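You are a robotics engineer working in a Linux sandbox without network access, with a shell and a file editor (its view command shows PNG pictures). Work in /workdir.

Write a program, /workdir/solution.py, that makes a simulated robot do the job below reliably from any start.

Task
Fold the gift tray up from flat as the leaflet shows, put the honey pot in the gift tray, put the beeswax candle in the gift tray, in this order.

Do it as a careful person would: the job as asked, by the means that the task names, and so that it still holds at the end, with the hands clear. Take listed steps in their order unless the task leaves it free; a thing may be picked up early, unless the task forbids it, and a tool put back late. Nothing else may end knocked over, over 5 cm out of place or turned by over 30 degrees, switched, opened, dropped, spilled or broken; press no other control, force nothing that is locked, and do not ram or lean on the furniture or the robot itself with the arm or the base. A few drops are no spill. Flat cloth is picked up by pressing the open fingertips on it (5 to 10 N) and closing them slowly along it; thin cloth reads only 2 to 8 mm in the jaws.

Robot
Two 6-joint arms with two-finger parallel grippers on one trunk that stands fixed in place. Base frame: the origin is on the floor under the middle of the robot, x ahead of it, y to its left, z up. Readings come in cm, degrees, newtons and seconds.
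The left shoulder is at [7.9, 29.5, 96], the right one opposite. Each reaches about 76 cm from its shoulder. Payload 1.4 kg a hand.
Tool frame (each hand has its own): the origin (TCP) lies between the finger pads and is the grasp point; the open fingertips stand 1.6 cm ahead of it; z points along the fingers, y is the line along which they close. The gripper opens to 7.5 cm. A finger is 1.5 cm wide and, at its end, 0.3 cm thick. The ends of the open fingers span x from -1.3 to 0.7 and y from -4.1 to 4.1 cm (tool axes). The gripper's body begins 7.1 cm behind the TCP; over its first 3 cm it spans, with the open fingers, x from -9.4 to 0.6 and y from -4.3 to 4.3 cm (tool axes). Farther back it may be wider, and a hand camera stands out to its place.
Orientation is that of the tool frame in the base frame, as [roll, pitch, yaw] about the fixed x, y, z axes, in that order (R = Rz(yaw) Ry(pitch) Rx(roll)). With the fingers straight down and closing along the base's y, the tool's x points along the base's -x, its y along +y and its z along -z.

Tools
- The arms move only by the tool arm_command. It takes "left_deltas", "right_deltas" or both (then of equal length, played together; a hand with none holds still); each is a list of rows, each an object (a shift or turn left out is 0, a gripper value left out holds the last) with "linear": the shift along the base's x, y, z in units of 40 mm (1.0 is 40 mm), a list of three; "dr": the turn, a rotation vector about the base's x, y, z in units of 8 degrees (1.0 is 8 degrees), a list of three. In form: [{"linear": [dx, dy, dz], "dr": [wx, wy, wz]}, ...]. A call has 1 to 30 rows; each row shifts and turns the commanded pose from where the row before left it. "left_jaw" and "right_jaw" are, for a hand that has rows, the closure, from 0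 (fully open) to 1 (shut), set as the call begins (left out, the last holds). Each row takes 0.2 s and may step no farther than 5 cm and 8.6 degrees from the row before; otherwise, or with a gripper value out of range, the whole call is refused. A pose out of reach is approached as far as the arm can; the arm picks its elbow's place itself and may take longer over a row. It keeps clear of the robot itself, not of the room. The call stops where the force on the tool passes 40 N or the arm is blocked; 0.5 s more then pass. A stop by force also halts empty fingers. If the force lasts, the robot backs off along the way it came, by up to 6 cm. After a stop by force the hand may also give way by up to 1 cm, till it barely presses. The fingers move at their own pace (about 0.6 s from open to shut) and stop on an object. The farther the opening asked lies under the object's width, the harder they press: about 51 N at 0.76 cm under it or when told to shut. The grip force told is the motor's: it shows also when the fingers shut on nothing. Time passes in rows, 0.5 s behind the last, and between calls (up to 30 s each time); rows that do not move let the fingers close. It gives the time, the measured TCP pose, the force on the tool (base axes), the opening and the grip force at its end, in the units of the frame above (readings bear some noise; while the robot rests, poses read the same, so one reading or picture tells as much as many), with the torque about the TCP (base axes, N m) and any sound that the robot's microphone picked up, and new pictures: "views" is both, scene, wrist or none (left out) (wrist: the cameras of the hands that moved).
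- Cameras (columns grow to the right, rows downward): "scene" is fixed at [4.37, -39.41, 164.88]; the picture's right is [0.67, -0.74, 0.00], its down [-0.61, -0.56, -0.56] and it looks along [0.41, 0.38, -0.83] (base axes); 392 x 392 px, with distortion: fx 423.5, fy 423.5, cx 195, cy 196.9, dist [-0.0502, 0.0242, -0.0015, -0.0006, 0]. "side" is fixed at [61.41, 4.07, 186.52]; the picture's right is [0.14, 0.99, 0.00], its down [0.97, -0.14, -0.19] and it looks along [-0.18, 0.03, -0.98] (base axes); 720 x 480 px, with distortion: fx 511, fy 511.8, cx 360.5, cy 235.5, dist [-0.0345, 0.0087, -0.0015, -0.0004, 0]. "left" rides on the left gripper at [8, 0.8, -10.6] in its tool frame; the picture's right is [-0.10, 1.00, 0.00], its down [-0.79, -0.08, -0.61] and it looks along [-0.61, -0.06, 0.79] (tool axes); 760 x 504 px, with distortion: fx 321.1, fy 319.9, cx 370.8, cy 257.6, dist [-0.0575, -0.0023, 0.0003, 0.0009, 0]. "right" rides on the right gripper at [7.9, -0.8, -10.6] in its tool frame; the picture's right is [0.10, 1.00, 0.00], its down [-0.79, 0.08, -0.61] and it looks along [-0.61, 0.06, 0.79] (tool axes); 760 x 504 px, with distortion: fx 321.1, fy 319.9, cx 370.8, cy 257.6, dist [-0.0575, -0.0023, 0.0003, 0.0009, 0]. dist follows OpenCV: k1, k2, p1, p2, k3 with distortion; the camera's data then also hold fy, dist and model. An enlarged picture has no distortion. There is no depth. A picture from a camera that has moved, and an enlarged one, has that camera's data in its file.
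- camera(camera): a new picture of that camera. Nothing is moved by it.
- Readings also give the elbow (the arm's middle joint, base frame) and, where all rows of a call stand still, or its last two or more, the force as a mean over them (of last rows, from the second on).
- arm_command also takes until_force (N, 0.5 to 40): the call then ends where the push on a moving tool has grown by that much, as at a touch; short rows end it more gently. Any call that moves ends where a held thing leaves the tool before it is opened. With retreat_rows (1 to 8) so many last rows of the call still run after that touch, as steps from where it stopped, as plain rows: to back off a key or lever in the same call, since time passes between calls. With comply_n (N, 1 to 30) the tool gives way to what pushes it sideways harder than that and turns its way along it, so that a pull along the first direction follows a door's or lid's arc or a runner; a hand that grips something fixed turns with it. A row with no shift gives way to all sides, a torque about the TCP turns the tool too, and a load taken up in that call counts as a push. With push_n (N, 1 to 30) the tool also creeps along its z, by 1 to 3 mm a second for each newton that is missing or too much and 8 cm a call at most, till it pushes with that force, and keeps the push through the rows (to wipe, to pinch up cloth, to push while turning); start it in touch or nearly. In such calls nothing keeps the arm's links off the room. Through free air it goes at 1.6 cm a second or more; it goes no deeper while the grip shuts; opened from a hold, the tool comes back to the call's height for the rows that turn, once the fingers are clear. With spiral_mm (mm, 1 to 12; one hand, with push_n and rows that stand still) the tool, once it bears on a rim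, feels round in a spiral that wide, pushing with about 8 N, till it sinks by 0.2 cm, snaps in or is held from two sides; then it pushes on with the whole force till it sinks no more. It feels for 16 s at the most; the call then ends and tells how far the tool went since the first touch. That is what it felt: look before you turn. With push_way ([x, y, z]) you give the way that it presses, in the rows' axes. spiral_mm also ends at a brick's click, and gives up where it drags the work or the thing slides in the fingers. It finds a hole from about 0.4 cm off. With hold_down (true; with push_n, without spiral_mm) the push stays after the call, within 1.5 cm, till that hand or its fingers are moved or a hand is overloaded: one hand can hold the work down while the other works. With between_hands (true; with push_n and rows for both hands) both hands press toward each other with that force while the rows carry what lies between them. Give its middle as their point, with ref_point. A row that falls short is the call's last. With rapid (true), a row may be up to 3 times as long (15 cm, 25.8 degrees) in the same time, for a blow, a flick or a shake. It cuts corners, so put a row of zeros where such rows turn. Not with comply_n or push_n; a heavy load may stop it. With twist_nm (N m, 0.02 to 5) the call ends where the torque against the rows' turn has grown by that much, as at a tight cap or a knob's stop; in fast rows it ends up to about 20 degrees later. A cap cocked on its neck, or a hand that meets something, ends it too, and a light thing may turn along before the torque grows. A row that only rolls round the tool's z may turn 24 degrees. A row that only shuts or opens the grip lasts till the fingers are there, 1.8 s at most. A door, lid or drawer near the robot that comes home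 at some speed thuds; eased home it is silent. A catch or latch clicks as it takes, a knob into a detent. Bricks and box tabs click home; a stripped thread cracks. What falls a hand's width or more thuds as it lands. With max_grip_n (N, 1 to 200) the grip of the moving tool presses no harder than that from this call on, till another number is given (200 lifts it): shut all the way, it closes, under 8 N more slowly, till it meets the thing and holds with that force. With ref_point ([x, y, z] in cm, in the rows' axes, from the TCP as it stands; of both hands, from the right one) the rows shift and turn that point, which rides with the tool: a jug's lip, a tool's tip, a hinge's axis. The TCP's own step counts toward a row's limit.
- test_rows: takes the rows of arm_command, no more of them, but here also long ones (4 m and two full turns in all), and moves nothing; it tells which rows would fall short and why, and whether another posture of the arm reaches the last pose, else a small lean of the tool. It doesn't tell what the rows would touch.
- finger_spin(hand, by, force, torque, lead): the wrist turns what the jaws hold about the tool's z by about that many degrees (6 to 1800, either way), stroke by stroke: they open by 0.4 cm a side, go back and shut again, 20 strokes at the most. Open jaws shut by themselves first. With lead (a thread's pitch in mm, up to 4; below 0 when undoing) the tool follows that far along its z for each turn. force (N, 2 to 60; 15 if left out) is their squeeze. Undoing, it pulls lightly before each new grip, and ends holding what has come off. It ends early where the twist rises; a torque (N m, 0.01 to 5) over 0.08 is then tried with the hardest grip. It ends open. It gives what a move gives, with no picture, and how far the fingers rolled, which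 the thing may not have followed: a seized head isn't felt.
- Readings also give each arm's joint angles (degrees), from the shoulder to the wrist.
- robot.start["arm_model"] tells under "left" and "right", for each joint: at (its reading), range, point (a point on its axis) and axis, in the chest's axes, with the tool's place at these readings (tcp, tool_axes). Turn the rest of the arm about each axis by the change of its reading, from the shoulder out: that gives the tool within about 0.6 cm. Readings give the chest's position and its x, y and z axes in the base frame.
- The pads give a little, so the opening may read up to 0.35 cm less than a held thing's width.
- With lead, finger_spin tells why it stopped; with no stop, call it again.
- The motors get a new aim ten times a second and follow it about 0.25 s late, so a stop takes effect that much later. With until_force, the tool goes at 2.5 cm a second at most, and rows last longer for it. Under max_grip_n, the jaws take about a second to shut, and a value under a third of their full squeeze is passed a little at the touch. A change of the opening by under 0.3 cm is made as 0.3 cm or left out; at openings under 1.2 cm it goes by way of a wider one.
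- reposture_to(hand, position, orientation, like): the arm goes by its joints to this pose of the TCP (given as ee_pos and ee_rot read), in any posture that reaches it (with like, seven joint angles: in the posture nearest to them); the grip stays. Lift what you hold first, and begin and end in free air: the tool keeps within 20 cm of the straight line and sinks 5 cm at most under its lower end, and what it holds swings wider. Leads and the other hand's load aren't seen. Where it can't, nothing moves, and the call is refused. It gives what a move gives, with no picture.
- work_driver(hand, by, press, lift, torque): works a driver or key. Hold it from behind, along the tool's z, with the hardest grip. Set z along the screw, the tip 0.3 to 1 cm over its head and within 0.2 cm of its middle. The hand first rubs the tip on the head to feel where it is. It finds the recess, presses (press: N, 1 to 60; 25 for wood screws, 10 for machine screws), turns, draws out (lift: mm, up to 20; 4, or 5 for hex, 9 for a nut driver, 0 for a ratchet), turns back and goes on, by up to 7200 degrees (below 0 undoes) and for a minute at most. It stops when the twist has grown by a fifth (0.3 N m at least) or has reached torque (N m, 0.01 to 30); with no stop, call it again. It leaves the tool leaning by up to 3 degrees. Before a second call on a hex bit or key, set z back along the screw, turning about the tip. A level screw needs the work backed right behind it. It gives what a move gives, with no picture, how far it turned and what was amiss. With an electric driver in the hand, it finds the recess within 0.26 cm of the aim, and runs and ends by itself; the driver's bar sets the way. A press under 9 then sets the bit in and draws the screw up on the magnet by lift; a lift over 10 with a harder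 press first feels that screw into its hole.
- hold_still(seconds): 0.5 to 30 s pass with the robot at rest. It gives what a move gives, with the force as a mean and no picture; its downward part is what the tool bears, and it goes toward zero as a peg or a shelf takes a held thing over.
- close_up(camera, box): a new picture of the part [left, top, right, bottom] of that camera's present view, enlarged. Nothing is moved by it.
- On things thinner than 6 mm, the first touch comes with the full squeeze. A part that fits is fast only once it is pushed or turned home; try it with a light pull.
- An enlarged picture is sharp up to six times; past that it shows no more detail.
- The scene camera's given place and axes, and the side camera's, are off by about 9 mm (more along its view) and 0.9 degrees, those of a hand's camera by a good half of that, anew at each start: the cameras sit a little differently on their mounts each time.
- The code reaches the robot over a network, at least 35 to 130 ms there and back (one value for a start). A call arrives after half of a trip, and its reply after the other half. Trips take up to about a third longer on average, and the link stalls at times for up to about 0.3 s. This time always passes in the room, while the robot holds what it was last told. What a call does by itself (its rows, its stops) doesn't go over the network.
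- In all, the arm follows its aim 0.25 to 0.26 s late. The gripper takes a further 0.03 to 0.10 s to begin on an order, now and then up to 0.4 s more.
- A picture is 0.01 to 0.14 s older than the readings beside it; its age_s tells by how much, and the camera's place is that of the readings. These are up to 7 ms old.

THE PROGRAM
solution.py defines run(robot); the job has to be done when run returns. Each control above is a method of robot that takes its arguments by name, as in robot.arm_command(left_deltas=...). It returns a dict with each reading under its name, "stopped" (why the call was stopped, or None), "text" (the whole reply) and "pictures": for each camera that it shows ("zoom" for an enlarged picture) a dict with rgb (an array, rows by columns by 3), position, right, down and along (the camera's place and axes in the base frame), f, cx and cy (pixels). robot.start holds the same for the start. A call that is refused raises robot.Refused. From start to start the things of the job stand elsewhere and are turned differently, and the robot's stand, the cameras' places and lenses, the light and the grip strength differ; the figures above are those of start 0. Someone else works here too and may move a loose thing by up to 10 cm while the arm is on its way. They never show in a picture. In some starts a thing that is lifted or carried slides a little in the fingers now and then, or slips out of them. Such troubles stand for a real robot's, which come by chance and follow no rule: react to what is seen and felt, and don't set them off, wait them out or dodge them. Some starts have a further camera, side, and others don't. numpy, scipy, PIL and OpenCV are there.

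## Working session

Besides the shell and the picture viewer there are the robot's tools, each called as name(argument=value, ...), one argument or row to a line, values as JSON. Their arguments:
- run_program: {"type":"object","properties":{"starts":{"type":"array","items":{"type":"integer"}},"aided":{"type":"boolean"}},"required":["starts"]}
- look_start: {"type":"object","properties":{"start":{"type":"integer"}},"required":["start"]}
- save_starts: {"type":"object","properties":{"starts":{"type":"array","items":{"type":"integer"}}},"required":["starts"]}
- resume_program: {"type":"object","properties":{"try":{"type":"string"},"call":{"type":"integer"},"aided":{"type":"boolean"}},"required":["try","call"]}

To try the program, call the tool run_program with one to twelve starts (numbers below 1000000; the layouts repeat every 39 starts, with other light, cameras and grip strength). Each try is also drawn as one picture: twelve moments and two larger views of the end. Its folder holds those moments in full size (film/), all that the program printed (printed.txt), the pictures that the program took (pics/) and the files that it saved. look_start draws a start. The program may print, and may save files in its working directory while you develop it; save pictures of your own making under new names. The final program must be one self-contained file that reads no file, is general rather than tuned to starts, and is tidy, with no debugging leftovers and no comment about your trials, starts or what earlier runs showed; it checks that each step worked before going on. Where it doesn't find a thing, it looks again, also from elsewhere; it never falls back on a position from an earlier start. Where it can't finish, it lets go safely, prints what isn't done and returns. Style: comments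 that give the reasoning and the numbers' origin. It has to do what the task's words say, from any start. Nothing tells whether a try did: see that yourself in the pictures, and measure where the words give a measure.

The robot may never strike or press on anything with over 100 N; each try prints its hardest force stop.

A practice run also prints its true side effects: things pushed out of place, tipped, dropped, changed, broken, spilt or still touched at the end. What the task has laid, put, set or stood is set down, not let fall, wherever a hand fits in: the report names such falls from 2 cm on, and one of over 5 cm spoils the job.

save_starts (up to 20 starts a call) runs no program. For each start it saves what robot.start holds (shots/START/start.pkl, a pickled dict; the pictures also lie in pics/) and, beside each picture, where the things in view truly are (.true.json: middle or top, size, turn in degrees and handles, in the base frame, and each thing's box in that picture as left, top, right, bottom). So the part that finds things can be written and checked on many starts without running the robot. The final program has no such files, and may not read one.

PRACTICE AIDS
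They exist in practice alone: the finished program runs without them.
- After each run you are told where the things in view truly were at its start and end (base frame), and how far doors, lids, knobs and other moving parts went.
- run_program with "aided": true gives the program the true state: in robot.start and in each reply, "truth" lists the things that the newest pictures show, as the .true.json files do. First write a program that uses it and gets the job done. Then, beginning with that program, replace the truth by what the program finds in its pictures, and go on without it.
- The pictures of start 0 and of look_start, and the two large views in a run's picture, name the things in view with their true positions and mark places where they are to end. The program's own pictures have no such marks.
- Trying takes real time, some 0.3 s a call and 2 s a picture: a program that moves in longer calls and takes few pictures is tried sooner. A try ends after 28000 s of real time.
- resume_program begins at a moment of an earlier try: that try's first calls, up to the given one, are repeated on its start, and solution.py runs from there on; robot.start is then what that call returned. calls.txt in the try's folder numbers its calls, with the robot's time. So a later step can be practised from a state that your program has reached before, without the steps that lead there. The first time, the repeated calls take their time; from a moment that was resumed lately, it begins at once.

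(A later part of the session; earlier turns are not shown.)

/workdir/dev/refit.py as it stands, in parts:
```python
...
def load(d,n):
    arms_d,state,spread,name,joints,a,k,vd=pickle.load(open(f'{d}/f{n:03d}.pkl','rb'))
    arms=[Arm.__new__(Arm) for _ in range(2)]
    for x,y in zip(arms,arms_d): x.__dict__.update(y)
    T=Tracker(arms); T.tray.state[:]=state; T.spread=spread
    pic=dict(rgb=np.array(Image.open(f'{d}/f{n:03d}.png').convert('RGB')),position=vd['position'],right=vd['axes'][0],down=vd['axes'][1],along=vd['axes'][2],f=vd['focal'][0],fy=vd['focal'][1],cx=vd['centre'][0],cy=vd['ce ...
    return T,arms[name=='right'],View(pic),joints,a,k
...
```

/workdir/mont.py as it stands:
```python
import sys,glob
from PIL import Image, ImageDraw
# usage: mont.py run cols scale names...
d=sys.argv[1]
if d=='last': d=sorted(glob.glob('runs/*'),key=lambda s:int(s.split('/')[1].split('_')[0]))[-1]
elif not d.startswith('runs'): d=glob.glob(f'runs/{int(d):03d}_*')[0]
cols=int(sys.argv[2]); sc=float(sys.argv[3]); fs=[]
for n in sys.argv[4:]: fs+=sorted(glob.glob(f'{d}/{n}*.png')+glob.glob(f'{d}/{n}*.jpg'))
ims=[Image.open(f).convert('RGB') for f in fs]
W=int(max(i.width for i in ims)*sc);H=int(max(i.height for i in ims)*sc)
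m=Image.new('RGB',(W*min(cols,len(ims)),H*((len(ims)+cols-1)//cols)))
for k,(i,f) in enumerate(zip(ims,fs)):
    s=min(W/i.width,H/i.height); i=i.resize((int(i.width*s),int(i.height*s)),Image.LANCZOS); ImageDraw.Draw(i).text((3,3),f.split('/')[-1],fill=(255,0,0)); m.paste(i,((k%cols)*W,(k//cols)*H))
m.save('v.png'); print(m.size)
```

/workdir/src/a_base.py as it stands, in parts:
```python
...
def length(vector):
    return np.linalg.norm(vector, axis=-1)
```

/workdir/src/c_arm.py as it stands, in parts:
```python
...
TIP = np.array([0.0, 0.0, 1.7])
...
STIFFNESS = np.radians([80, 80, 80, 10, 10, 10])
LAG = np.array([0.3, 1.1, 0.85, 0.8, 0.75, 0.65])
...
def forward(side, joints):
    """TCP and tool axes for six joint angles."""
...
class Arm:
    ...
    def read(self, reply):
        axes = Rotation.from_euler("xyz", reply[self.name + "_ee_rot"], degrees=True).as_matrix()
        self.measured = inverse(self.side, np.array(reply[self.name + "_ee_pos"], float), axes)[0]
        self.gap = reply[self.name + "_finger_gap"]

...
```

```bash
cd /workdir; ./sum.sh 050 0; sed -n '/=== step 6 /,/=== step 10 /p' runs/050_start0/out.txt | grep -v BAD | cut -c1-200 | tail -40
```

```text
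## 050_start0
0@0 survey  (51.1,8.5) y42.1
1@14 slide  (45.3,4.2) y23.4
2@28 slide  (37.1,4.1) y2.5
3@46 first_wall   W63/1 | W64/1
4@68 second_wall -1  W62/63 | W63/64
5@95 turn_across  (35.2,14.0) y-89.1 W58/62 | W60/63
6@108 turn_across  (35.2,-0.1) y-90.4 W58/60 | W60/62
7@121 set_wall 1  W83/60 E-10/-10/0/-1 | W85/62 E-8/-8/1/0
8@144 set_wall -1  W83/86 E-10/-10/-7/-12 | W85/86 E-8/-8/-10/-10
9@167 fold_ear 1 1 **no posture was found to fold an ear fold_ear:1474 pin:1415 choose:1818 choose:986**  E-10/-10/-8/-12 | E-8/-8/-10/-10
10@176 fold_ear 1 1 **no posture was found to fold an ear fold_ear:1474 pin:1415 choose:1818 choose:986**  E-10/-10/-7/-12 | E-8/-8/-10/-10
11@185 fold_ear 1 1 **no posture was found to fold an ear fold_ear:1474 pin:1415 choose:1818 choose:986**  E-9/-10/-8/-12 | E-8/-8/-10/-10
12@194 fold_ear 1 1 **no posture was found to fold an ear fold_ear:1474 pin:1415 choose:1818 choose:986**  E-10/-10/-8/-12 | E-8/-8/-10/-10
13@203 fold_ear 1 1 **no posture was found to fold an ear fold_ear:1474 pin:1415 choose:1818 choose:986**  E-10/-10/-8/-12 | E-8/-8/-10/-10
14@212 fold_ear 1 1 **no posture was found to fold an ear fold_ear:1474 pin:1415 choose:1818 choose:986**  E-10/-10/-8/-12 | E-8/-8/-10/-10
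 <run_path>.Failed: fold_ear did not succeed
148 fit71 r ok 134/166 m5 (35.2,0.1,0.0) y-90.4 W84/61 E-10/-10/1/-1 O-1/0/1/-2/2/2
149 t232 press:877 r 37.7,-4.3,1.5 off -0.2,-0.1,-0.1 0° gap 0.0
150 t235 press:880 r 37.7,-4.3,0.7 off -0.5,-0.5,-0.2 1° gap 0.0 F [  0.   0. -11.]
151 fit72 l ok 114/116 m2 (35.3,-0.0,0.0) y-90.6 W83/61 E-10/-10/1/-1 O-1/0/1/-2/2/2
152 t239 set_wall:1449 l 26.8,2.8,3.8 off -1.3,0.2,0.3 4° gap 0.0
153 t240 insist:896 l 27.5,2.8,4.2 off -0.3,-0.1,0.3 2° gap 0.0 F [ 2. -0. -0.]
154 t241 insist:896 l 28.2,2.8,4.4 off -0.2,-0.1,0.1 1° gap 0.0 F [ 2. -0. -1.]
155 t242 insist:896 l 29.0,2.8,4.5 off -0.1,-0.1,0.1 1° gap 0.0 F [ 2. -0. -1.]
156 t243 insist:896 l 29.8,2.8,4.4 off -0.2,-0.0,-0.1 1° gap 0.0 F [ 2. -0. -1.]
157 t244 insist:896 l 30.6,2.8,4.1 off -0.1,-0.0,-0.0 1° gap 0.0 F [ 3.  0. -1.]
158 t245 insist:896 l 31.2,2.8,3.8 off -0.1,-0.0,-0.1 1° gap 0.0 F [ 3.  0. -1.]
159 t246 insist:896 l 31.8,2.7,3.3 off -0.2,0.0,0.0 1° gap 0.0 F [ 3.  0. -1.]
160 t247 insist:896 l 32.5,2.6,2.7 off -0.6,0.2,0.4 2° gap 0.0 F [ 3.  0. -1.]
161 t250 set_wall:1452 l 32.5,2.6,2.7 off -0.6,0.4,-0.5 2° gap 0.0 F [  7.  -0. -13.]
163 t259 set_wall:1454 l 24.3,2.8,8.8 off 0.2,0.1,0.1 0° gap 0.0
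164 t260 unpin:1427 r 37.2,-4.7,7.9 off 0.1,0.0,-0.3 0° gap 0.0
165 t265 review:1144 l 34.3,14.1,20.6 off 0.0,0.1,-0.1 1° gap 0.0
165 t265 review:1144 r 34.3,-14.1,20.6 off -0.3,-0.1,-0.3 1° gap 0.0
167 fit73 l ok 258/279 m2 (35.3,0.1,0.0) y-90.4 W83/86 E-9/-10/-6/-12 O-1/1/2/-1/2/2 | T (35.4,-0.2,0.0) y-91.0 W85/86 E-8/-8/-10/-10
167 fit74 r ok 262/278 m2 (35.3,0.1,0.0) y-90.7 W83/86 E-10/-10/-7/-12 O-1/1/2/-1/2/2
167 fit75 l ok 241/285 m2 (35.3,0.1,0.0) y-90.5 W83/86 E-10/-10/-34/-34 O0/0/1/-1/2/2
167 fit76 r ok 249/303 m2 (35.3,0.1,0.0) y-90.7 W83/86 E-10/-10/-33/-31 O0/0/1/-2/2/2
167 fit77 l ok 257/283 m4 (35.3,0.1,0.0) y-90.4 W83/86 E-9/-10/1/-12 O-1/0/1/-1/1/2
167 fit78 r ok 254/279 m2 (35.3,0.1,0.0) y-90.7 W83/86 E-10/-10/1/-12 O-1/0/1/-1/2/2
167 fit79 l ok 256/283 m11 (35.3,0.1,0.0) y-90.4 W83/86 E-9/-10/1/-5 O-1/1/2/-1/2/2
167 fit80 r ok 255/276 m2 (35.3,0.1,0.0) y-90.7 W83/86 E-10/-10/1/-5 O-1/0/1/-2/2/2
   notice h? [49.6 49. ] T[49.9, 48.1, 77.2] b [ 48.6 -13.3] T[48.4, -13.5, 76.7] 0.0s
<<< (35.3,0.1,0.0) y-90.7 W83/86 E-10/-10/-7/-12 O-1/1/2/-1/2/2 | T (35.4,-0.2,0.0) y-91.0 W85/86 E-8/-8/-10/-10 edge 27.8
=== step 9 call 167 t265
>>> fold_ear [1, 1]
FAILED no posture was found to fold an ear fold_ear:1474 pin:1415 choose:1818 choose:986
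169 t269 back_off:1702 l 34.4,26.0,23.0 off 0.2,-0.2,-0.0 1° gap 0.0
171 t272 back_off:1702 r 34.1,-26.0,22.8 off 0.1,0.0,-0.2 1° gap 0.0
174 t276 review:1144 l 34.3,14.3,20.6 off -0.0,0.1,-0.3 1° gap 0.0
174 t276 review:1144 r 34.3,-14.0,20.6 off -0.1,0.1,-0.2 0° gap 0.0
176 fit81 l ok 259/279 m1 (35.2,-0.1,0.0) y-90.6 W83/86 E-9/-10/-7/-12 O-1/1/2/-1/1/1
176 fit82 r ok 263/279 m5 (35.2,0.1,0.0) y-90.7 W83/86 E-10/-10/-8/-12 O-1/1/1/-1/2/2
   notice h? [49.6 49. ] T[49.9, 48.1, 77.2] b [ 48.4 -13.4] T[48.4, -13.5, 76.7] 0.1s
<<< (35.2,0.1,0.0) y-90.7 W83/86 E-10/-10/-8/-12 O-1/1/1/-1/2/2 | T (35.4,-0.2,0.0) y-91.0 W85/86 E-8/-8/-10/-10 edge 27.7
=== step 10 call 176 t276
```

```bash
cd /workdir && ./sum.sh 050 5; sed -n '/=== step 3 /,/=== step 5 /p' runs/050_start5/out.txt | cut -c1-200 | head -70
```

```text
## 050_start5
0@0 survey  (31.4,11.6) y-66.5
1@14 slide  (30.8,0.4) y-18.2
2@32 slide  (30.7,0.3) y-17.1
3@47 slide  (30.7,0.2) y-15.6
4@62 slide  (30.6,0.1) y-15.0
5@77 slide  (30.5,0.1) y-14.7
6@92 slide  (30.6,0.1) y-14.6
7@107 slide  (30.5,0.0) y-14.4
8@122 slide  (30.6,0.1) y-14.1
9@137 slide  (30.6,0.1) y-13.9
10@152 slide  (30.6,0.0) y-13.5
11@167 slide  (30.7,0.3) y-10.4
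12@186 slide  (30.7,0.3) y-9.9
 <run_path>.Failed: slide did not succeed
=== step 3 call 47 t57
>>> slide []
   choose slide the blank 256 best 3.6 took 3.6 [] l cam176 tilt28 way-135 r cam-135 tilt14 way45
49 t62 slide:1189 l 26.7,10.0,4.7 off -0.3,0.2,-0.0 1° gap 0.0
49 t62 slide:1189 r 34.4,-9.0,4.5 off -0.6,-0.4,-0.1 1° gap 0.0
51 fit25 l ok 160/193 m6 (30.5,0.2,-0.0) y-17.0 E0/0/1/0 O0/0/1/0/0/0
51 fit26 r ok 163/195 m2 (30.5,0.3,0.0) y-17.0 E0/0/1/0 O0/1/1/1/0/0
52 t63 press:877 l 26.7,10.0,1.5 off -0.2,0.1,-0.1 0° gap 0.0
52 t63 press:877 r 34.4,-9.0,1.3 off -0.3,-0.1,0.0 1° gap 0.0
53 t65 press:880 l 26.7,10.0,0.7 off -0.1,0.2,-0.2 1° gap 0.0 F [ 0.  0. -4.]
53 t65 press:880 r 34.4,-9.0,0.5 off -0.7,-0.3,-0.0 1° gap 0.0 F [ 0.  0. -4.]
55 t67 slide:1206 l 24.5,8.2,0.7 off 1.0,0.6,-0.1 2° gap 0.0 F [ 0.  0. -4.]
55 t67 slide:1206 r 37.5,-7.7,0.5 off -3.3,-1.8,-0.1 7° gap 0.0 F [ 0.  0. -4.]
57 fit27 l ok 139/171 m2 (30.5,-0.2,-0.0) y-15.6 E0/0/1/1 O0/0/1/1/0/0 | T (31.1,0.3,0.0) y-16.0
57 fit28 r ok 137/162 m1 (30.4,-0.1,-0.0) y-15.7 E0/0/1/1 O0/1/1/1/0/0
59 t69 slide:1210 l 25.5,10.8,6.6 off -0.2,0.1,-0.1 0° gap 0.0
59 t69 slide:1210 r 34.1,-11.5,6.4 off -0.3,-0.1,-0.2 0° gap 0.0
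60 t73 review:1144 l 30.0,14.1,20.6 off 0.1,0.0,-0.0 0° gap 0.0
60 t73 review:1144 r 30.0,-14.2,20.6 off -0.1,-0.1,-0.1 1° gap 0.0
62 fit29 l ok 190/214 m1 (30.7,0.2,0.0) y-15.4 W1/0 E0/-2/1/1 O0/1/2/0/0/0 | T (31.1,0.3,0.1) y-16.0
62 fit30 r ok 177/198 m3 (30.7,0.2,-0.0) y-15.6 W1/0 E1/-1/1/1 O0/1/2/0/0/0
   notice h [39.1 36. ] T[39.8, 35.5, 77.2] b [ 39.9 -23.6] T[39.9, -23.2, 76.7] 0.0s
<<< (30.7,0.2,-0.0) y-15.6 W1/0 E1/-1/1/1 O0/1/2/0/0/0 | T (31.1,0.3,0.1) y-16.0 edge 17.5
=== step 4 call 62 t73
>>> slide []
   choose slide the blank 256 best 3.6 took 3.6 [] l cam176 tilt28 way-135 r cam-135 tilt14 way45
64 t78 slide:1189 l 26.5,9.7,4.7 off -0.3,0.3,-0.0 1° gap 0.0
64 t78 slide:1189 r 34.7,-9.1,4.5 off -0.4,-0.2,-0.1 1° gap 0.0
66 fit31 l ok 157/188 m6 (30.5,0.1,0.0) y-15.6 E1/0/1/0 O0/0/1/0/0/0
66 fit32 r ok 172/203 m3 (30.5,0.1,0.0) y-15.5 E1/0/1/0 O0/0/1/1/0/0
67 t79 press:877 l 26.5,9.7,1.5 off -0.2,0.2,0.0 0° gap 0.0
67 t79 press:877 r 34.7,-9.1,1.3 off -0.3,-0.2,-0.0 1° gap 0.0
68 t81 press:880 l 26.5,9.7,0.7 off 0.0,0.4,-0.2 1° gap 0.0 F [ 0.  0. -4.]
68 t81 press:880 r 34.7,-9.1,0.5 off -0.7,-0.4,-0.0 1° gap 0.0 F [ 0.  0. -4.]
70 t83 slide:1206 l 24.6,8.2,0.7 off 1.1,0.7,-0.1 2° gap 0.0 F [ 0.  0. -4.]
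70 t83 slide:1206 r 37.5,-7.8,0.5 off -3.3,-2.0,-0.1 7° gap 0.0 F [ 0.  0. -4.]
72 fit33 l ok 139/174 m2 (30.4,-0.2,-0.0) y-15.0 E1/0/1/0 O0/0/1/1/0/0 | T (31.0,0.2,0.0) y-16.0
72 fit34 r ok 134/159 m1 (30.4,-0.1,-0.0) y-15.0 E1/0/1/0 O0/0/1/1/0/0
74 t85 slide:1210 l 25.6,10.9,6.6 off -0.0,-0.1,-0.1 0° gap 0.0
74 t85 slide:1210 r 34.2,-11.7,6.4 off -0.2,0.1,-0.0 0° gap 0.0
75 t89 review:1144 l 30.0,14.0,20.6 off 0.0,0.0,0.1 0° gap 0.0
75 t89 review:1144 r 30.0,-14.3,20.6 off -0.1,-0.2,-0.0 1° gap 0.0
77 fit35 l ok 190/215 m1 (30.7,0.1,0.0) y-14.8 W1/0 E0/-2/1/0 O0/1/1/0/0/0 | T (31.0,0.2,0.1) y-16.0
77 fit36 r ok 171/196 m2 (30.6,0.1,-0.0) y-15.0 W1/0 E1/-1/1/0 O0/0/1/0/0/0
   notice h [39. 36.] T[39.8, 35.5, 77.2] b [ 39.9 -23.6] T[39.9, -23.2, 76.7] 0.0s
<<< (30.6,0.1,-0.0) y-15.0 W1/0 E1/-1/1/0 O0/0/1/0/0/0 | T (31.0,0.2,0.1) y-16.0 edge 17.4
=== step 5 call 77 t89
```

```bash
cd /workdir && python3 mont.py runs/050_start5 2 0.8 o027 o028 o029 o030; ls runs/050_start5/film | head -20
```

```text
(1216, 806)
00_0s.png
01_18s.png
02_31s.png
03_50s.png
04_69s.png
05_89s.png
06_100s.png
07_120s.png
08_147s.png
09_177s.png
10_199s.png
11_233s.png
```

View /workdir/v.png

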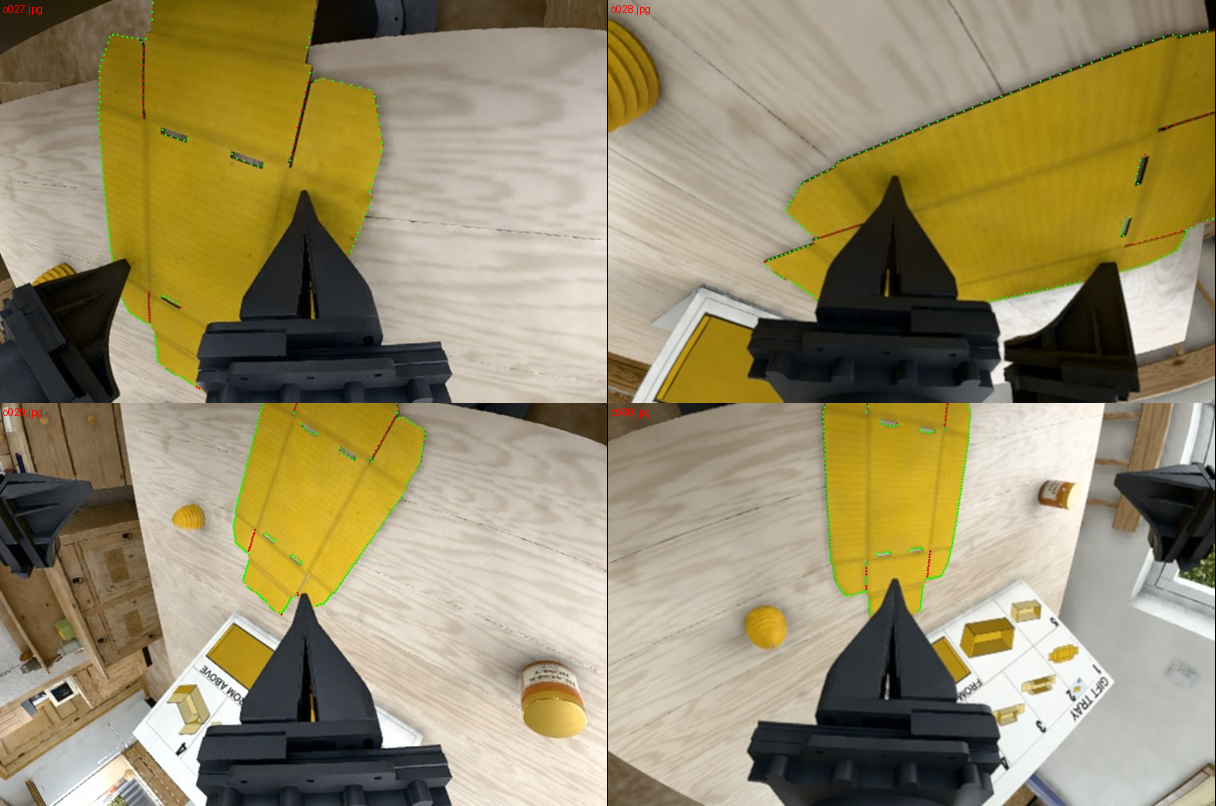

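```bash
cd /workdir && python3 - <<'P'
from PIL import Image
im=Image.open('runs/050_start5/film.png'); print(im.size)
w,h=im.size
im.crop((0,int(h*0.58),w,h)).save('v.png')
P
sed -n '/=== step 11 /,/=== step 12 /p' runs/050_start5/out.txt | cut -c1-150 | head -30
```

```text
(1280, 1000)
=== step 11 call 167 t194
>>> slide []
   choose slide the blank 256 best 3.6 took 3.6 [] l cam135 tilt28 way-135 r cam-135 tilt28 way45
169 t199 slide:1189 l 26.6,9.5,4.4 off -0.4,0.2,0.1 1° gap 0.0
169 t199 slide:1189 r 34.9,-9.1,4.6 off -0.3,-0.4,-0.4 1° gap 0.0
171 fit73 l ok 150/209 m3 (30.5,-0.0,0.0) y-13.5 E0/0/1/1 O0/0/2/0/0/0
171 fit74 r ok 175/210 m1 (30.5,0.0,0.0) y-13.5 E0/0/1/1 O0/0/2/0/0/0
172 t201 press:877 l 26.6,9.5,1.2 off -0.1,0.0,0.0 0° gap 0.0
172 t201 press:877 r 34.9,-9.1,1.4 off -0.2,-0.3,-0.3 1° gap 0.0
173 t203 press:880 l 26.6,9.5,0.4 off 0.2,0.3,-0.3 1° gap 0.0 F [ 0.  0. -4.]
173 t203 press:880 r 34.9,-9.1,0.6 off -0.5,-0.5,-0.1 1° gap 0.0 F [ 0.  0. -4.]
175 t205 slide:1206 l 24.9,8.3,0.4 off 0.9,0.6,-0.2 2° gap 0.0 F [ 0.  0. -4.]
175 t205 slide:1206 r 37.4,-7.9,0.6 off -2.7,-1.9,-0.2 7° gap 0.0 F [ 0.  0. -4.]
177 fit75 l ok 127/161 m1 (30.6,-0.2,0.0) y-13.0 E0/0/1/1 O0/0/2/1/0/-1 | T (31.0,0.2,0.0) y-14.0
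177 fit76 r ok 138/167 m1 (30.5,-0.2,-0.0) y-13.1 E0/0/1/1 O0/0/2/1/0/-1
179 t207 slide:1206 l 23.6,7.0,0.4 off 0.8,0.8,-0.1 2° gap 0.0 F [ 0.  0. -4.]
179 t207 slide:1206 r 39.5,-5.9,0.6 off -4.3,-3.3,-0.3 11° gap 0.0 F [ 0.  0. -4.]
181 fit77 l ok 143/168 m1 (30.6,-0.1,0.0) y-10.5 E0/0/1/1 O0/0/2/1/0/-1 | T (31.0,0.4,0.0) y-11.0
181 fit78 r ok 139/165 m1 (30.6,0.1,-0.0) y-10.5 E0/0/1/1 O0/0/2/1/0/-1
183 t210 slide:1210 l 24.4,9.8,6.3 off -0.2,-0.0,0.0 0° gap 0.0
183 t210 slide:1210 r 35.2,-11.3,6.4 off -0.1,-0.1,-0.2 0° gap 0.0
184 t214 review:1144 l 30.0,14.2,20.6 off -0.1,0.1,0.0 1° gap 0.0
184 t214 review:1144 r 30.0,-14.0,20.6 off 0.1,-0.2,-0.1 1° gap 0.0
186 fit79 l ok 192/214 m1 (30.7,0.3,-0.0) y-10.2 E0/-1/1/1 O0/0/2/0/0/-1 | T (31.0,0.4,0.1) y-11.0
186 fit80 r ok 171/197 m1 (30.7,0.3,-0.0) y-10.4 W0/-1 E1/-1/1/1 O0/0/2/0/0/-1
   notice h [39.  35.9] T[39.8, 35.5, 77.2] b [ 40.  -23.6] T[39.9, -23.2, 76.7] 0.0s
<<< (30.7,0.3,-0.0) y-10.4 W0/-1 E1/-1/1/1 O0/0/2/0/0/-1 | T (31.0,0.4,0.1) y-11.0 edge 17.5
=== step 12 call 186 t214
```

View /workdir/v.png

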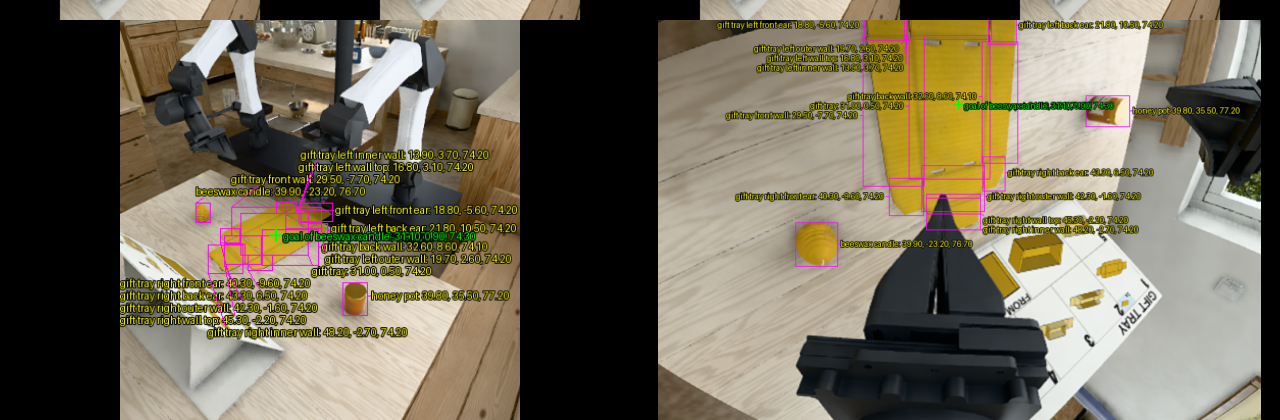

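```bash
cd /workdir && cat > dev/forces.py <<'P'
# forces.py rundir who: tip force estimated from joint errors
import pickle,sys,glob
for n in sorted(glob.glob('/workdir/src/*.py')): exec(compile(open(n).read(),n,'exec'))
np.set_printoptions(precision=1,suppress=True,linewidth=200)
def many(f):
    with open(f,'rb') as h:
        while True:
            try: yield pickle.load(h)
            except EOFError: return
def tip(side,q): t,a=forward(side,q); return t+a@TIP
def est(name,planned,way,e):
    side=1 if name=='left' else -1
    L=np.array([tip(side,planned+s)-tip(side,planned) for s in 0.01*np.eye(6)])/np.radians(0.01)/100/STIFFNESS[:,None]
    return np.linalg.lstsq(L/(LAG[:,None]+0.3),(e-LAG*way)/(LAG+0.3),rcond=None)[0]
if __name__=='__main__':
  for d in sys.argv[2:]:
    print(d); last={}; k=0
    for name,planned,way,e,force,pace,rest,who,line in many(f'/workdir/runs/{d}/lag.pkl'):
        side=1 if name=='left' else -1; p=tip(side,planned)
        if force.any() and who in sys.argv[1].split(',') and k<int(__import__('os').environ.get('N',16)):
            F=est(name,planned,way,e); k+=1; print(' ',who,name[0],'moved',(p-last[name])[:2],'cmd',force,'F',F,'mu %.2f'%(length(F[:2])/abs(F[2])))
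        last[name]=p
P
N=14 python3 dev/forces.py slide,press 050_start5 050_start0 049_start24 049_start13
```

```text
050_start5
  press l moved [ 0. -0.] cmd [ 0.   0.  -4.5] F [-0.2  0.  -4.2] mu 0.06
  press r moved [0. 0.] cmd [ 0.   0.  -4.5] F [ 0.5 -0.  -5.5] mu 0.09
  slide l moved [-12.2 -14.6] cmd [ 0.   0.  -4.5] F [-2.  -3.1 -6.3] mu 0.58
  slide r moved [11.8 -8.9] cmd [ 0.   0.  -4.5] F [ 2.1 -1.4 -5.6] mu 0.45
  slide l moved [-0.3 -3.3] cmd [ 0.   0.  -4.5] F [-0.7 -2.9 -5.7] mu 0.52
  slide r moved [ 3.  -0.1] cmd [ 0.   0.  -4.5] F [ 3.  -1.  -5.4] mu 0.59
  press l moved [-0.  0.] cmd [ 0.   0.  -4.5] F [ 0.2 -0.5 -3.4] mu 0.17
  press r moved [0. 0.] cmd [ 0.   0.  -4.5] F [ 2.2  1.8 -8. ] mu 0.36
  slide l moved [-2.5 -1.8] cmd [ 0.   0.  -4.5] F [-2.9 -3.1 -8.1] mu 0.52
  slide r moved [3.2 1.3] cmd [ 0.   0.  -4.5] F [ 10.    6.6 -18.4] mu 0.65
  press l moved [-0.  0.] cmd [ 0.   0.  -4.5] F [ 0.5  0.  -2.8] mu 0.16
  press r moved [0. 0.] cmd [ 0.   0.  -4.5] F [ 0.9  0.5 -5.3] mu 0.20
  slide l moved [-2.2 -1.8] cmd [ 0.   0.  -4.5] F [-3.1 -3.3 -8.2] mu 0.55
  slide r moved [3.  1.3] cmd [ 0.   0.  -4.5] F [ 4.6  2.3 -8.4] mu 0.62
050_start0
  press l moved [-0.  0.] cmd [ 0.   0.  -4.5] F [-0.  -0.2 -4. ] mu 0.05
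  press r moved [0. 0.] cmd [ 0.   0.  -4.5] F [ 0.7  0.2 -4.8] mu 0.15
  slide l moved [-3.5 -6.2] cmd [ 0.   0.  -4.5] F [-1.1 -3.2 -6.5] mu 0.52
  slide r moved [-17.7  -3. ] cmd [ 0.   0.  -4.5] F [-2.7  0.3 -3. ] mu 0.91
  press l moved [-0.  0.] cmd [ 0.   0.  -4.5] F [-0.3  0.1 -4. ] mu 0.07
  press r moved [0. 0.] cmd [ 0.   0.  -4.5] F [ 0.1 -0.2 -4.1] mu 0.06
  slide l moved [-5.  -1.6] cmd [ 0.   0.  -4.5] F [-2.1 -0.5 -6.2] mu 0.34
  slide r moved [-12.7   1.5] cmd [ 0.   0.  -4.5] F [-3.1  0.2 -5.3] mu 0.59
  slide l moved [-1.4 -0.6] cmd [ 0.   0.  -4.5] F [-1.8 -0.5 -6.2] mu 0.31
  slide r moved [-4.   1.5] cmd [ 0.   0.  -4.5] F [-3.2  0.8 -6.3] mu 0.53
  press r moved [-0. -0.] cmd [  0.   0. -11.] F [  0.9   2.5 -13.2] mu 0.20
  press r moved [-0. -0.] cmd [  0.   0. -11.] F [  0.4   0.8 -10.2] mu 0.08
049_start24
  press l moved [-0.  0.] cmd [ 0.   0.  -4.5] F [ 0.1 -0.3 -4.9] mu 0.06
  press r moved [0. 0.] cmd [ 0.   0.  -4.5] F [ 1.2  0.2 -5.1] mu 0.25
  slide l moved [-17.4  -8.3] cmd [ 0.   0.  -4.5] F [-2.4 -1.7 -5. ] mu 0.58
  slide r moved [ 6.1 -3.2] cmd [ 0.   0.  -4.5] F [ 2.6 -0.5 -6.6] mu 0.40
  press l moved [-0.  0.] cmd [ 0.   0.  -4.5] F [-0.4 -0.2 -4.8] mu 0.10
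  press r moved [-0. -0.] cmd [ 0.   0.  -4.5] F [ 0.6  0.3 -4.6] mu 0.14
  slide l moved [-10.1  -4.2] cmd [ 0.   0.  -4.5] F [-3.6 -1.3 -6.6] mu 0.58
  slide r moved [-0.7  2.3] cmd [ 0.   0.  -4.5] F [ 0.4  2.3 -5.4] mu 0.43
  slide l moved [-2.9 -1.8] cmd [ 0.   0.  -4.5] F [-3.4 -1.5 -6.6] mu 0.56
  slide r moved [-0.5  1.6] cmd [ 0.   0.  -4.5] F [-0.   2.5 -4.9] mu 0.50
  press l moved [-0.  0.] cmd [  0.   0. -11.] F [-0.  -0.3 -9.5] mu 0.03
  press l moved [-0.  0.] cmd [  0.   0. -11.] F [  0.6  -1.3 -12.4] mu 0.11
  press r moved [-0. -0.] cmd [  0.   0. -11.] F [ 0.5  1.3 -9. ] mu 0.16
  press r moved [-0. -0.] cmd [  0.   0. -11.] F [ 0.5  1.1 -8.7] mu 0.14
049_start13
  press l moved [-0.  0.] cmd [ 0.   0.  -4.5] F [ 0.4  0.4 -3. ] mu 0.19
  press r moved [0. 0.] cmd [ 0.   0.  -4.5] F [ 0.3  0.6 -3.8] mu 0.17
  slide l moved [-1.6 -8.5] cmd [ 0.   0.  -4.5] F [-0.4 -3.  -5.4] mu 0.56
  slide r moved [-11.4 -12. ] cmd [ 0.   0.  -4.5] F [-0.5 -1.1 -3.2] mu 0.39
  press l moved [-0.  0.] cmd [ 0.   0.  -4.5] F [ 0.5 -0.6 -3.9] mu 0.20
  press r moved [-0. -0.] cmd [ 0.   0.  -4.5] F [ 0.  -0.4 -4.5] mu 0.08
  slide l moved [ 0.5 -4.2] cmd [ 0.   0.  -4.5] F [ 0.8 -3.4 -6.3] mu 0.56
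  slide r moved [-5.8 -0.8] cmd [ 0.   0.  -4.5] F [-2.2 -0.1 -5.5] mu 0.40
  slide l moved [ 0.  -1.5] cmd [ 0.   0.  -4.5] F [ 0.6 -3.4 -6.2] mu 0.56
  slide r moved [-2.1  0.4] cmd [ 0.   0.  -4.5] F [-2.5  0.4 -5.5] mu 0.46
  press l moved [-0.  0.] cmd [  0.   0. -11.] F [ 0.9 -0.9 -9.5] mu 0.14
  press r moved [-0. -0.] cmd [  0.   0. -11.] F [  0.9   1.5 -10.9] mu 0.16
  press l moved [ 0. -0.] cmd [  0.   0. -11.] F [  2.9  -3.6 -14.4] mu 0.32
  press l moved [-0.  0.] cmd [  0.   0. -11.] F [  0.8  -1.7 -11.1] mu 0.17
```

```bash
cd /workdir && ./sum.sh 050 16 | cut -c1-150; sed -n '/=== step 4 /,/=== step 5 /p' runs/050_start16/out.txt | cut -c1-170 | head -50
```

```text
## 050_start16
0@0 survey  (40.4,3.1) y81.4
1@14 slide  (36.3,1.0) y63.3
2@28 slide  (32.8,-1.8) y35.3
3@42 slide  (31.1,-1.3) y1.9
4@60 first_wall  **the blank did not tip up first_wall:1318 scoop:1281**  |
5@94 first_wall  **the blank did not tip up first_wall:1318 scoop:1281**  |
6@127 first_wall  **the blank did not tip up first_wall:1318 scoop:1281**  W0/-1 |
7@160 first_wall  **the blank did not tip up first_wall:1318 scoop:1281**  |
8@193 first_wall  **the blank did not tip up first_wall:1318 scoop:1281**  |
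9@226 first_wall   W62/1 | W64/1
10@251 second_wall -1  W62/65 | W63/64
11@279 turn_across  (32.0,-0.1) y42.9 W61/62 | W62/64
12@292 turn_across  (34.9,1.8) y89.6 W59/61 | W60/64
13@307 set_wall 1  W85/61 E-8/-4/1/1 | W86/64 E-10/-10/1/1
14@330 set_wall -1  W85/84 E-9/-4/-13/-14 | W86/86 E-10/-10/-12/-12
15@354 fold_ear 1 1  E84/-4/-13/-14 | E86/-10/-12/-12
16@372 fold_ear 1 -1  E85/-5/85/-14 | E86/-10/85/-12
17@390 fold_ear -1 1  E85/-3/85/-14 | E86/86/85/-12
18@408 fold_ear -1 1 **the fingers missed the card fold_ear:1479 pinch:1243**  E85/-4/85/-14 | E86/86/85/-12
19@426 fold_ear -1 1 **the fingers missed the card fold_ear:1479 pinch:1243**  E85/-3/85/-14 | E86/86/85/-12
20@444 fold_ear -1 1 **the fingers missed the card fold_ear:1479 pinch:1243**  E85/-3/85/-14 | E86/86/85/-12
21@462 fold_ear -1 1 **the fingers missed the card fold_ear:1479 pinch:1243**  E85/-3/85/-14 | E86/86/85/-12
22@480 fold_ear -1 1 **the fingers missed the card fold_ear:1479 pinch:1243**  E85/-3/85/-14 | E86/86/85/-12
 <run_path>.Failed: fold_ear did not succeed
=== step 4 call 60 t76
>>> first_wall []
   choose seesaw the blank 240 best 3.8 took 3.8 [('wall', -1), 2.6] r cam157 tilt60 way57 l cam177 tilt38 way-168
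62 t81 first_wall:1313 r 35.1,-12.9,6.3 off -0.6,-0.1,-0.7 2° gap 5.46
62 t81 first_wall:1313 l 19.0,0.4,3.8 off -0.6,0.0,0.0 1° gap 0.0
64 fit31 l ok 95/106 m9 (31.0,-1.3,0.0) y1.9 W1/1 E0/1/1/1 O0/0/0/1/-1/0
64 fit32 r ok 107/143 m5 (31.0,-1.4,0.0) y1.8 W0/1 E1/1/2/1 O0/0/1/1/-1/0
65 t84 first_wall:1316 r 35.1,-12.9,3.3 off -0.1,0.1,-0.1 1° gap 5.46
65 t84 first_wall:1316 l 15.5,0.4,0.8 off 0.2,0.0,0.2 0° gap 0.0
66 t85 <lambda>:1319 l 15.5,0.4,-0.0 off 0.2,-0.1,1.0 0° gap 0.0
68 fit33 l ok 68/79 m10 (30.8,-1.4,0.4) y1.8 W-1/0 E1/2/2/0 O0/0/1/1/-1/0
68 fit34 r ok 86/123 m3 (30.8,-1.4,0.2) y1.8 W-2/0 E1/2/2/0 O0/1/1/1/-1/0
69 t87 <lambda>:1319 l 15.5,0.4,-0.9 off 0.2,-0.2,1.8 1° gap 0.0
71 fit35 l ok 71/80 m10 (30.8,-1.5,0.4) l1,0 y1.8 W-2/1 E1/2/2/0 O0/1/1/1/-1/0 | T (30.0,-1.1,0.0) y3.0
71 fit36 r ok 94/132 m2 (30.7,-1.5,0.2) l1,0 y1.9 W-2/1 E1/2/2/0 O-1/1/2/1/-1/0
72 t89 <lambda>:1319 l 15.5,0.4,-1.7 off 0.3,-0.4,2.7 2° gap 0.0
74 fit37 l ok 73/86 m10 (30.8,-1.6,0.5) l2,0 y1.2 W-2/0 E1/3/2/0 O-1/1/2/-1/-1/0
74 fit38 r ok 79/117 m4 (30.8,-1.4,0.4) l1,0 y1.6 W-2/-1 E1/2/2/0 O-1/1/2/0/-1/0
75 t91 <lambda>:1319 l 15.4,0.4,-2.5 off 0.3,-0.4,3.5 2° gap 0.0
77 fit39 l ok 75/88 m11 (30.7,-1.4,0.5) y1.3 W-3/-1 E1/0/2/1 O-1/1/2/1/-1/0
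77 fit40 r ok 81/120 m2 (30.7,-1.4,0.3) y1.5 W-2/0 E1/1/2/1 O-1/1/2/1/-1/0
78 t93 <lambda>:1319 l 15.4,0.4,-3.2 off 0.3,-0.5,4.3 3° gap 0.0
80 fit41 l ok 76/87 m11 (30.7,-1.3,0.4) l-1,0 y1.5 W-3/-1 E1/0/2/1 O-1/1/2/2/-1/0
80 fit42 r ok 96/133 m3 (30.7,-1.5,0.2) y1.5 W-1/0 E1/1/2/1 O-1/0/2/1/-1/0
81 t95 <lambda>:1319 l 15.4,0.4,-4.0 off 0.3,-0.5,5.1 3° gap 0.0
83 fit43 l ok 73/85 m10 (30.7,-1.4,0.4) y1.5 W-2/0 E1/1/2/1 O-1/0/2/1/-1/0
83 fit44 r ok 99/136 m1 (30.7,-1.5,0.3) y1.6 W-1/0 E1/1/2/0 O-1/1/2/1/-1/0
FAILED the blank did not tip up first_wall:1318 scoop:1281
84 t98 back_off:1694 r 34.8,-12.9,3.7 off 0.1,0.1,0.1 1° gap 7.44
86 t102 back_off:1702 r 33.5,-26.0,14.0 off 0.2,-0.1,-0.3 1° gap 7.46
89 t110 back_off:1702 l 17.6,26.0,14.0 off -0.1,-0.2,1.0 1° gap 0.0
92 t114 review:1144 l 30.0,12.7,20.9 off -0.0,0.3,-0.1 1° gap 0.0
92 t114 review:1144 r 30.0,-15.6,20.9 off -0.3,-0.1,-0.2 1° gap 7.46
94 fit45 l ok 174/202 m1 (30.9,-1.5,0.0) y1.6 W-1/1 E1/0/1/0 O0/0/2/1/-1/0 | T (30.1,-1.1,0.0) y3.0
94 fit46 r ok 189/215 m3 (30.9,-1.4,-0.0) y1.9 E0/0/1/-1 O0/0/2/1/-1/0
   notice h [45.3 39.6] T[43.7, 39.5, 77.2] b? [ 42.7 -23.2] T[41.6, -22.6, 76.7] 0.0s
<<< (30.9,-1.4,-0.0) y1.9 E0/0/1/-1 O0/0/2/1/-1/0 | T (30.1,-1.1,0.0) y3.0 edge 18.7
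=== step 5 call 94 t114
```

```bash
cd /workdir && python3 mont.py runs/050_start16 2 0.8 o031 o032 o043 o044;  sed -n '/=== step 9 /,/=== step 10 /p' runs/050_start16/out.txt | cut -c1-150 | head -24; grep -E 'choose seesaw|edge' runs/050_start16/out.txt | sed -E 's/.*edge/edge/' | head -16 | cut -c1-130
```

```text
(1216, 806)
=== step 9 call 226 t257
>>> first_wall []
   choose seesaw the blank 240 best 3.7 took 3.7 [('wall', 1), 1.2] l cam-167 tilt56 way-72 r cam-178 tilt30 way168
228 t262 first_wall:1313 l 34.2,10.2,6.2 off -0.4,0.2,-0.5 1° gap 5.5
228 t262 first_wall:1313 r 20.4,-3.6,3.7 off -0.4,-0.1,-0.1 1° gap 0.0
230 fit111 l ok 127/156 m3 (30.5,-1.3,-0.0) y0.3 E2/0/1/-1 O1/-2/3/2/-1/0
230 fit112 r ok 101/115 m10 (30.4,-1.3,0.0) y0.2 W1/1 E2/2/1/-1 O1/-2/3/2/-1/0
231 t265 first_wall:1316 l 34.2,10.2,3.2 off -0.0,0.1,-0.1 1° gap 5.5
231 t265 first_wall:1316 r 16.9,-3.6,0.7 off -0.1,-0.3,0.1 1° gap 0.0
232 t266 <lambda>:1319 r 16.9,-3.6,0.3 off -0.2,-0.2,0.4 1° gap 0.0
234 fit113 r BAD 4/50 m8 (30.2,-1.3,2.2) l0,-11 y0.2 W1/1 E2/2/1/-1 O1/-2/3/2/-1/0 | T (29.4,-1.2,0.1) y0.0 O0/0/0/-3/0/0
234 fit114 l BAD 11/139 m5 (30.2,-1.3,2.2) l0,-11 y0.2 W1/1 E2/2/1/-1 O1/-2/3/2/-1/0
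234 fit115 r ok 40/50 m3 (30.3,-1.2,0.4) y-0.6 W1/1 E2/2/1/-1 O1/-2/3/2/-1/0
234 fit116 l ok 104/143 m1 (29.8,-1.2,0.4) y-0.4 W-1/0 E2/2/1/-1 O1/-2/3/2/-1/0
235 t268 <lambda>:1319 r 16.9,-3.6,-0.1 off -0.2,-0.1,0.7 1° gap 0.0
237 fit117 r ok 41/42 m1 (29.6,-1.2,1.7) l1,-6 y-0.5 W-1/0 E2/2/1/-1 O1/-2/3/2/-1/0 | T (29.3,-1.2,1.4) l6,0 y0.0 O0/0/0/-4/0/0
237 fit118 l ok 74/127 m1 (29.6,-1.2,1.6) l0,-6 y-0.3 W-1/0 E2/2/2/-1 O1/-2/3/2/-1/0
238 t271 scoop:1273 l 33.5,5.8,3.2 off -0.4,0.3,-0.2 1° gap 5.5
239 t274 first_wall:1320 r 20.4,-3.6,3.7 off -0.1,0.1,-0.2 0° gap 0.0
240 t276 first_wall:1321 r 30.0,-15.4,20.6 off 0.1,-0.1,0.0 1° gap 0.0
241 t278 stand_up:1286 l 33.5,5.8,3.2 off -0.2,-0.0,0.1 1° gap 0.21
242 fit119 r ok 137/157 m4 (30.3,-2.6,0.5) l3,1 y-1.2 W32/1 E2/2/1/-1 O1/-2/3/2/-1/0 | T (29.5,-2.6,0.5) l4,0 y-1.0 W30/4 E0/0/1/1 O1/0/0/-1/0/0
243 t280 stand_up:1290 r 30.0,-23.0,30.1 off 0.3,0.2,0.0 1° gap 0.0
244 t284 swing:1229 l 33.2,1.4,3.5 off 0.1,-1.0,0.5 2° gap 0.21
edge 18.7
edge 18.7
edge 18.7
edge 18.7
   choose seesaw the blank 240 best 3.8 took 3.8 [('wall', -1), 2.6] r cam157 tilt60 way57 l cam177 tilt38 way-168
edge 18.7
   choose seesaw the blank 240 best 3.8 took 3.7 [('wall', 1), 1.9] l cam-166 tilt56 way-70 r cam-177 tilt38 way168
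edge 18.7
   choose seesaw the blank 240 best 3.7 took 3.7 [('wall', 1), 1.2] l cam-166 tilt56 way-70 r cam-178 tilt30 way168
edge 18.7
   choose seesaw the blank 240 best 3.7 took 3.7 [('wall', 1), 1.9] l cam-167 tilt56 way-71 r cam-177 tilt38 way168
edge 18.7
   choose seesaw the blank 240 best 3.7 took 3.7 [('wall', 1), 1.9] l cam-167 tilt56 way-72 r cam-177 tilt38 way168
edge 18.7
   choose seesaw the blank 240 best 3.7 took 3.7 [('wall', 1), 1.2] l cam-167 tilt56 way-72 r cam-178 tilt30 way168
edge 18.7
```

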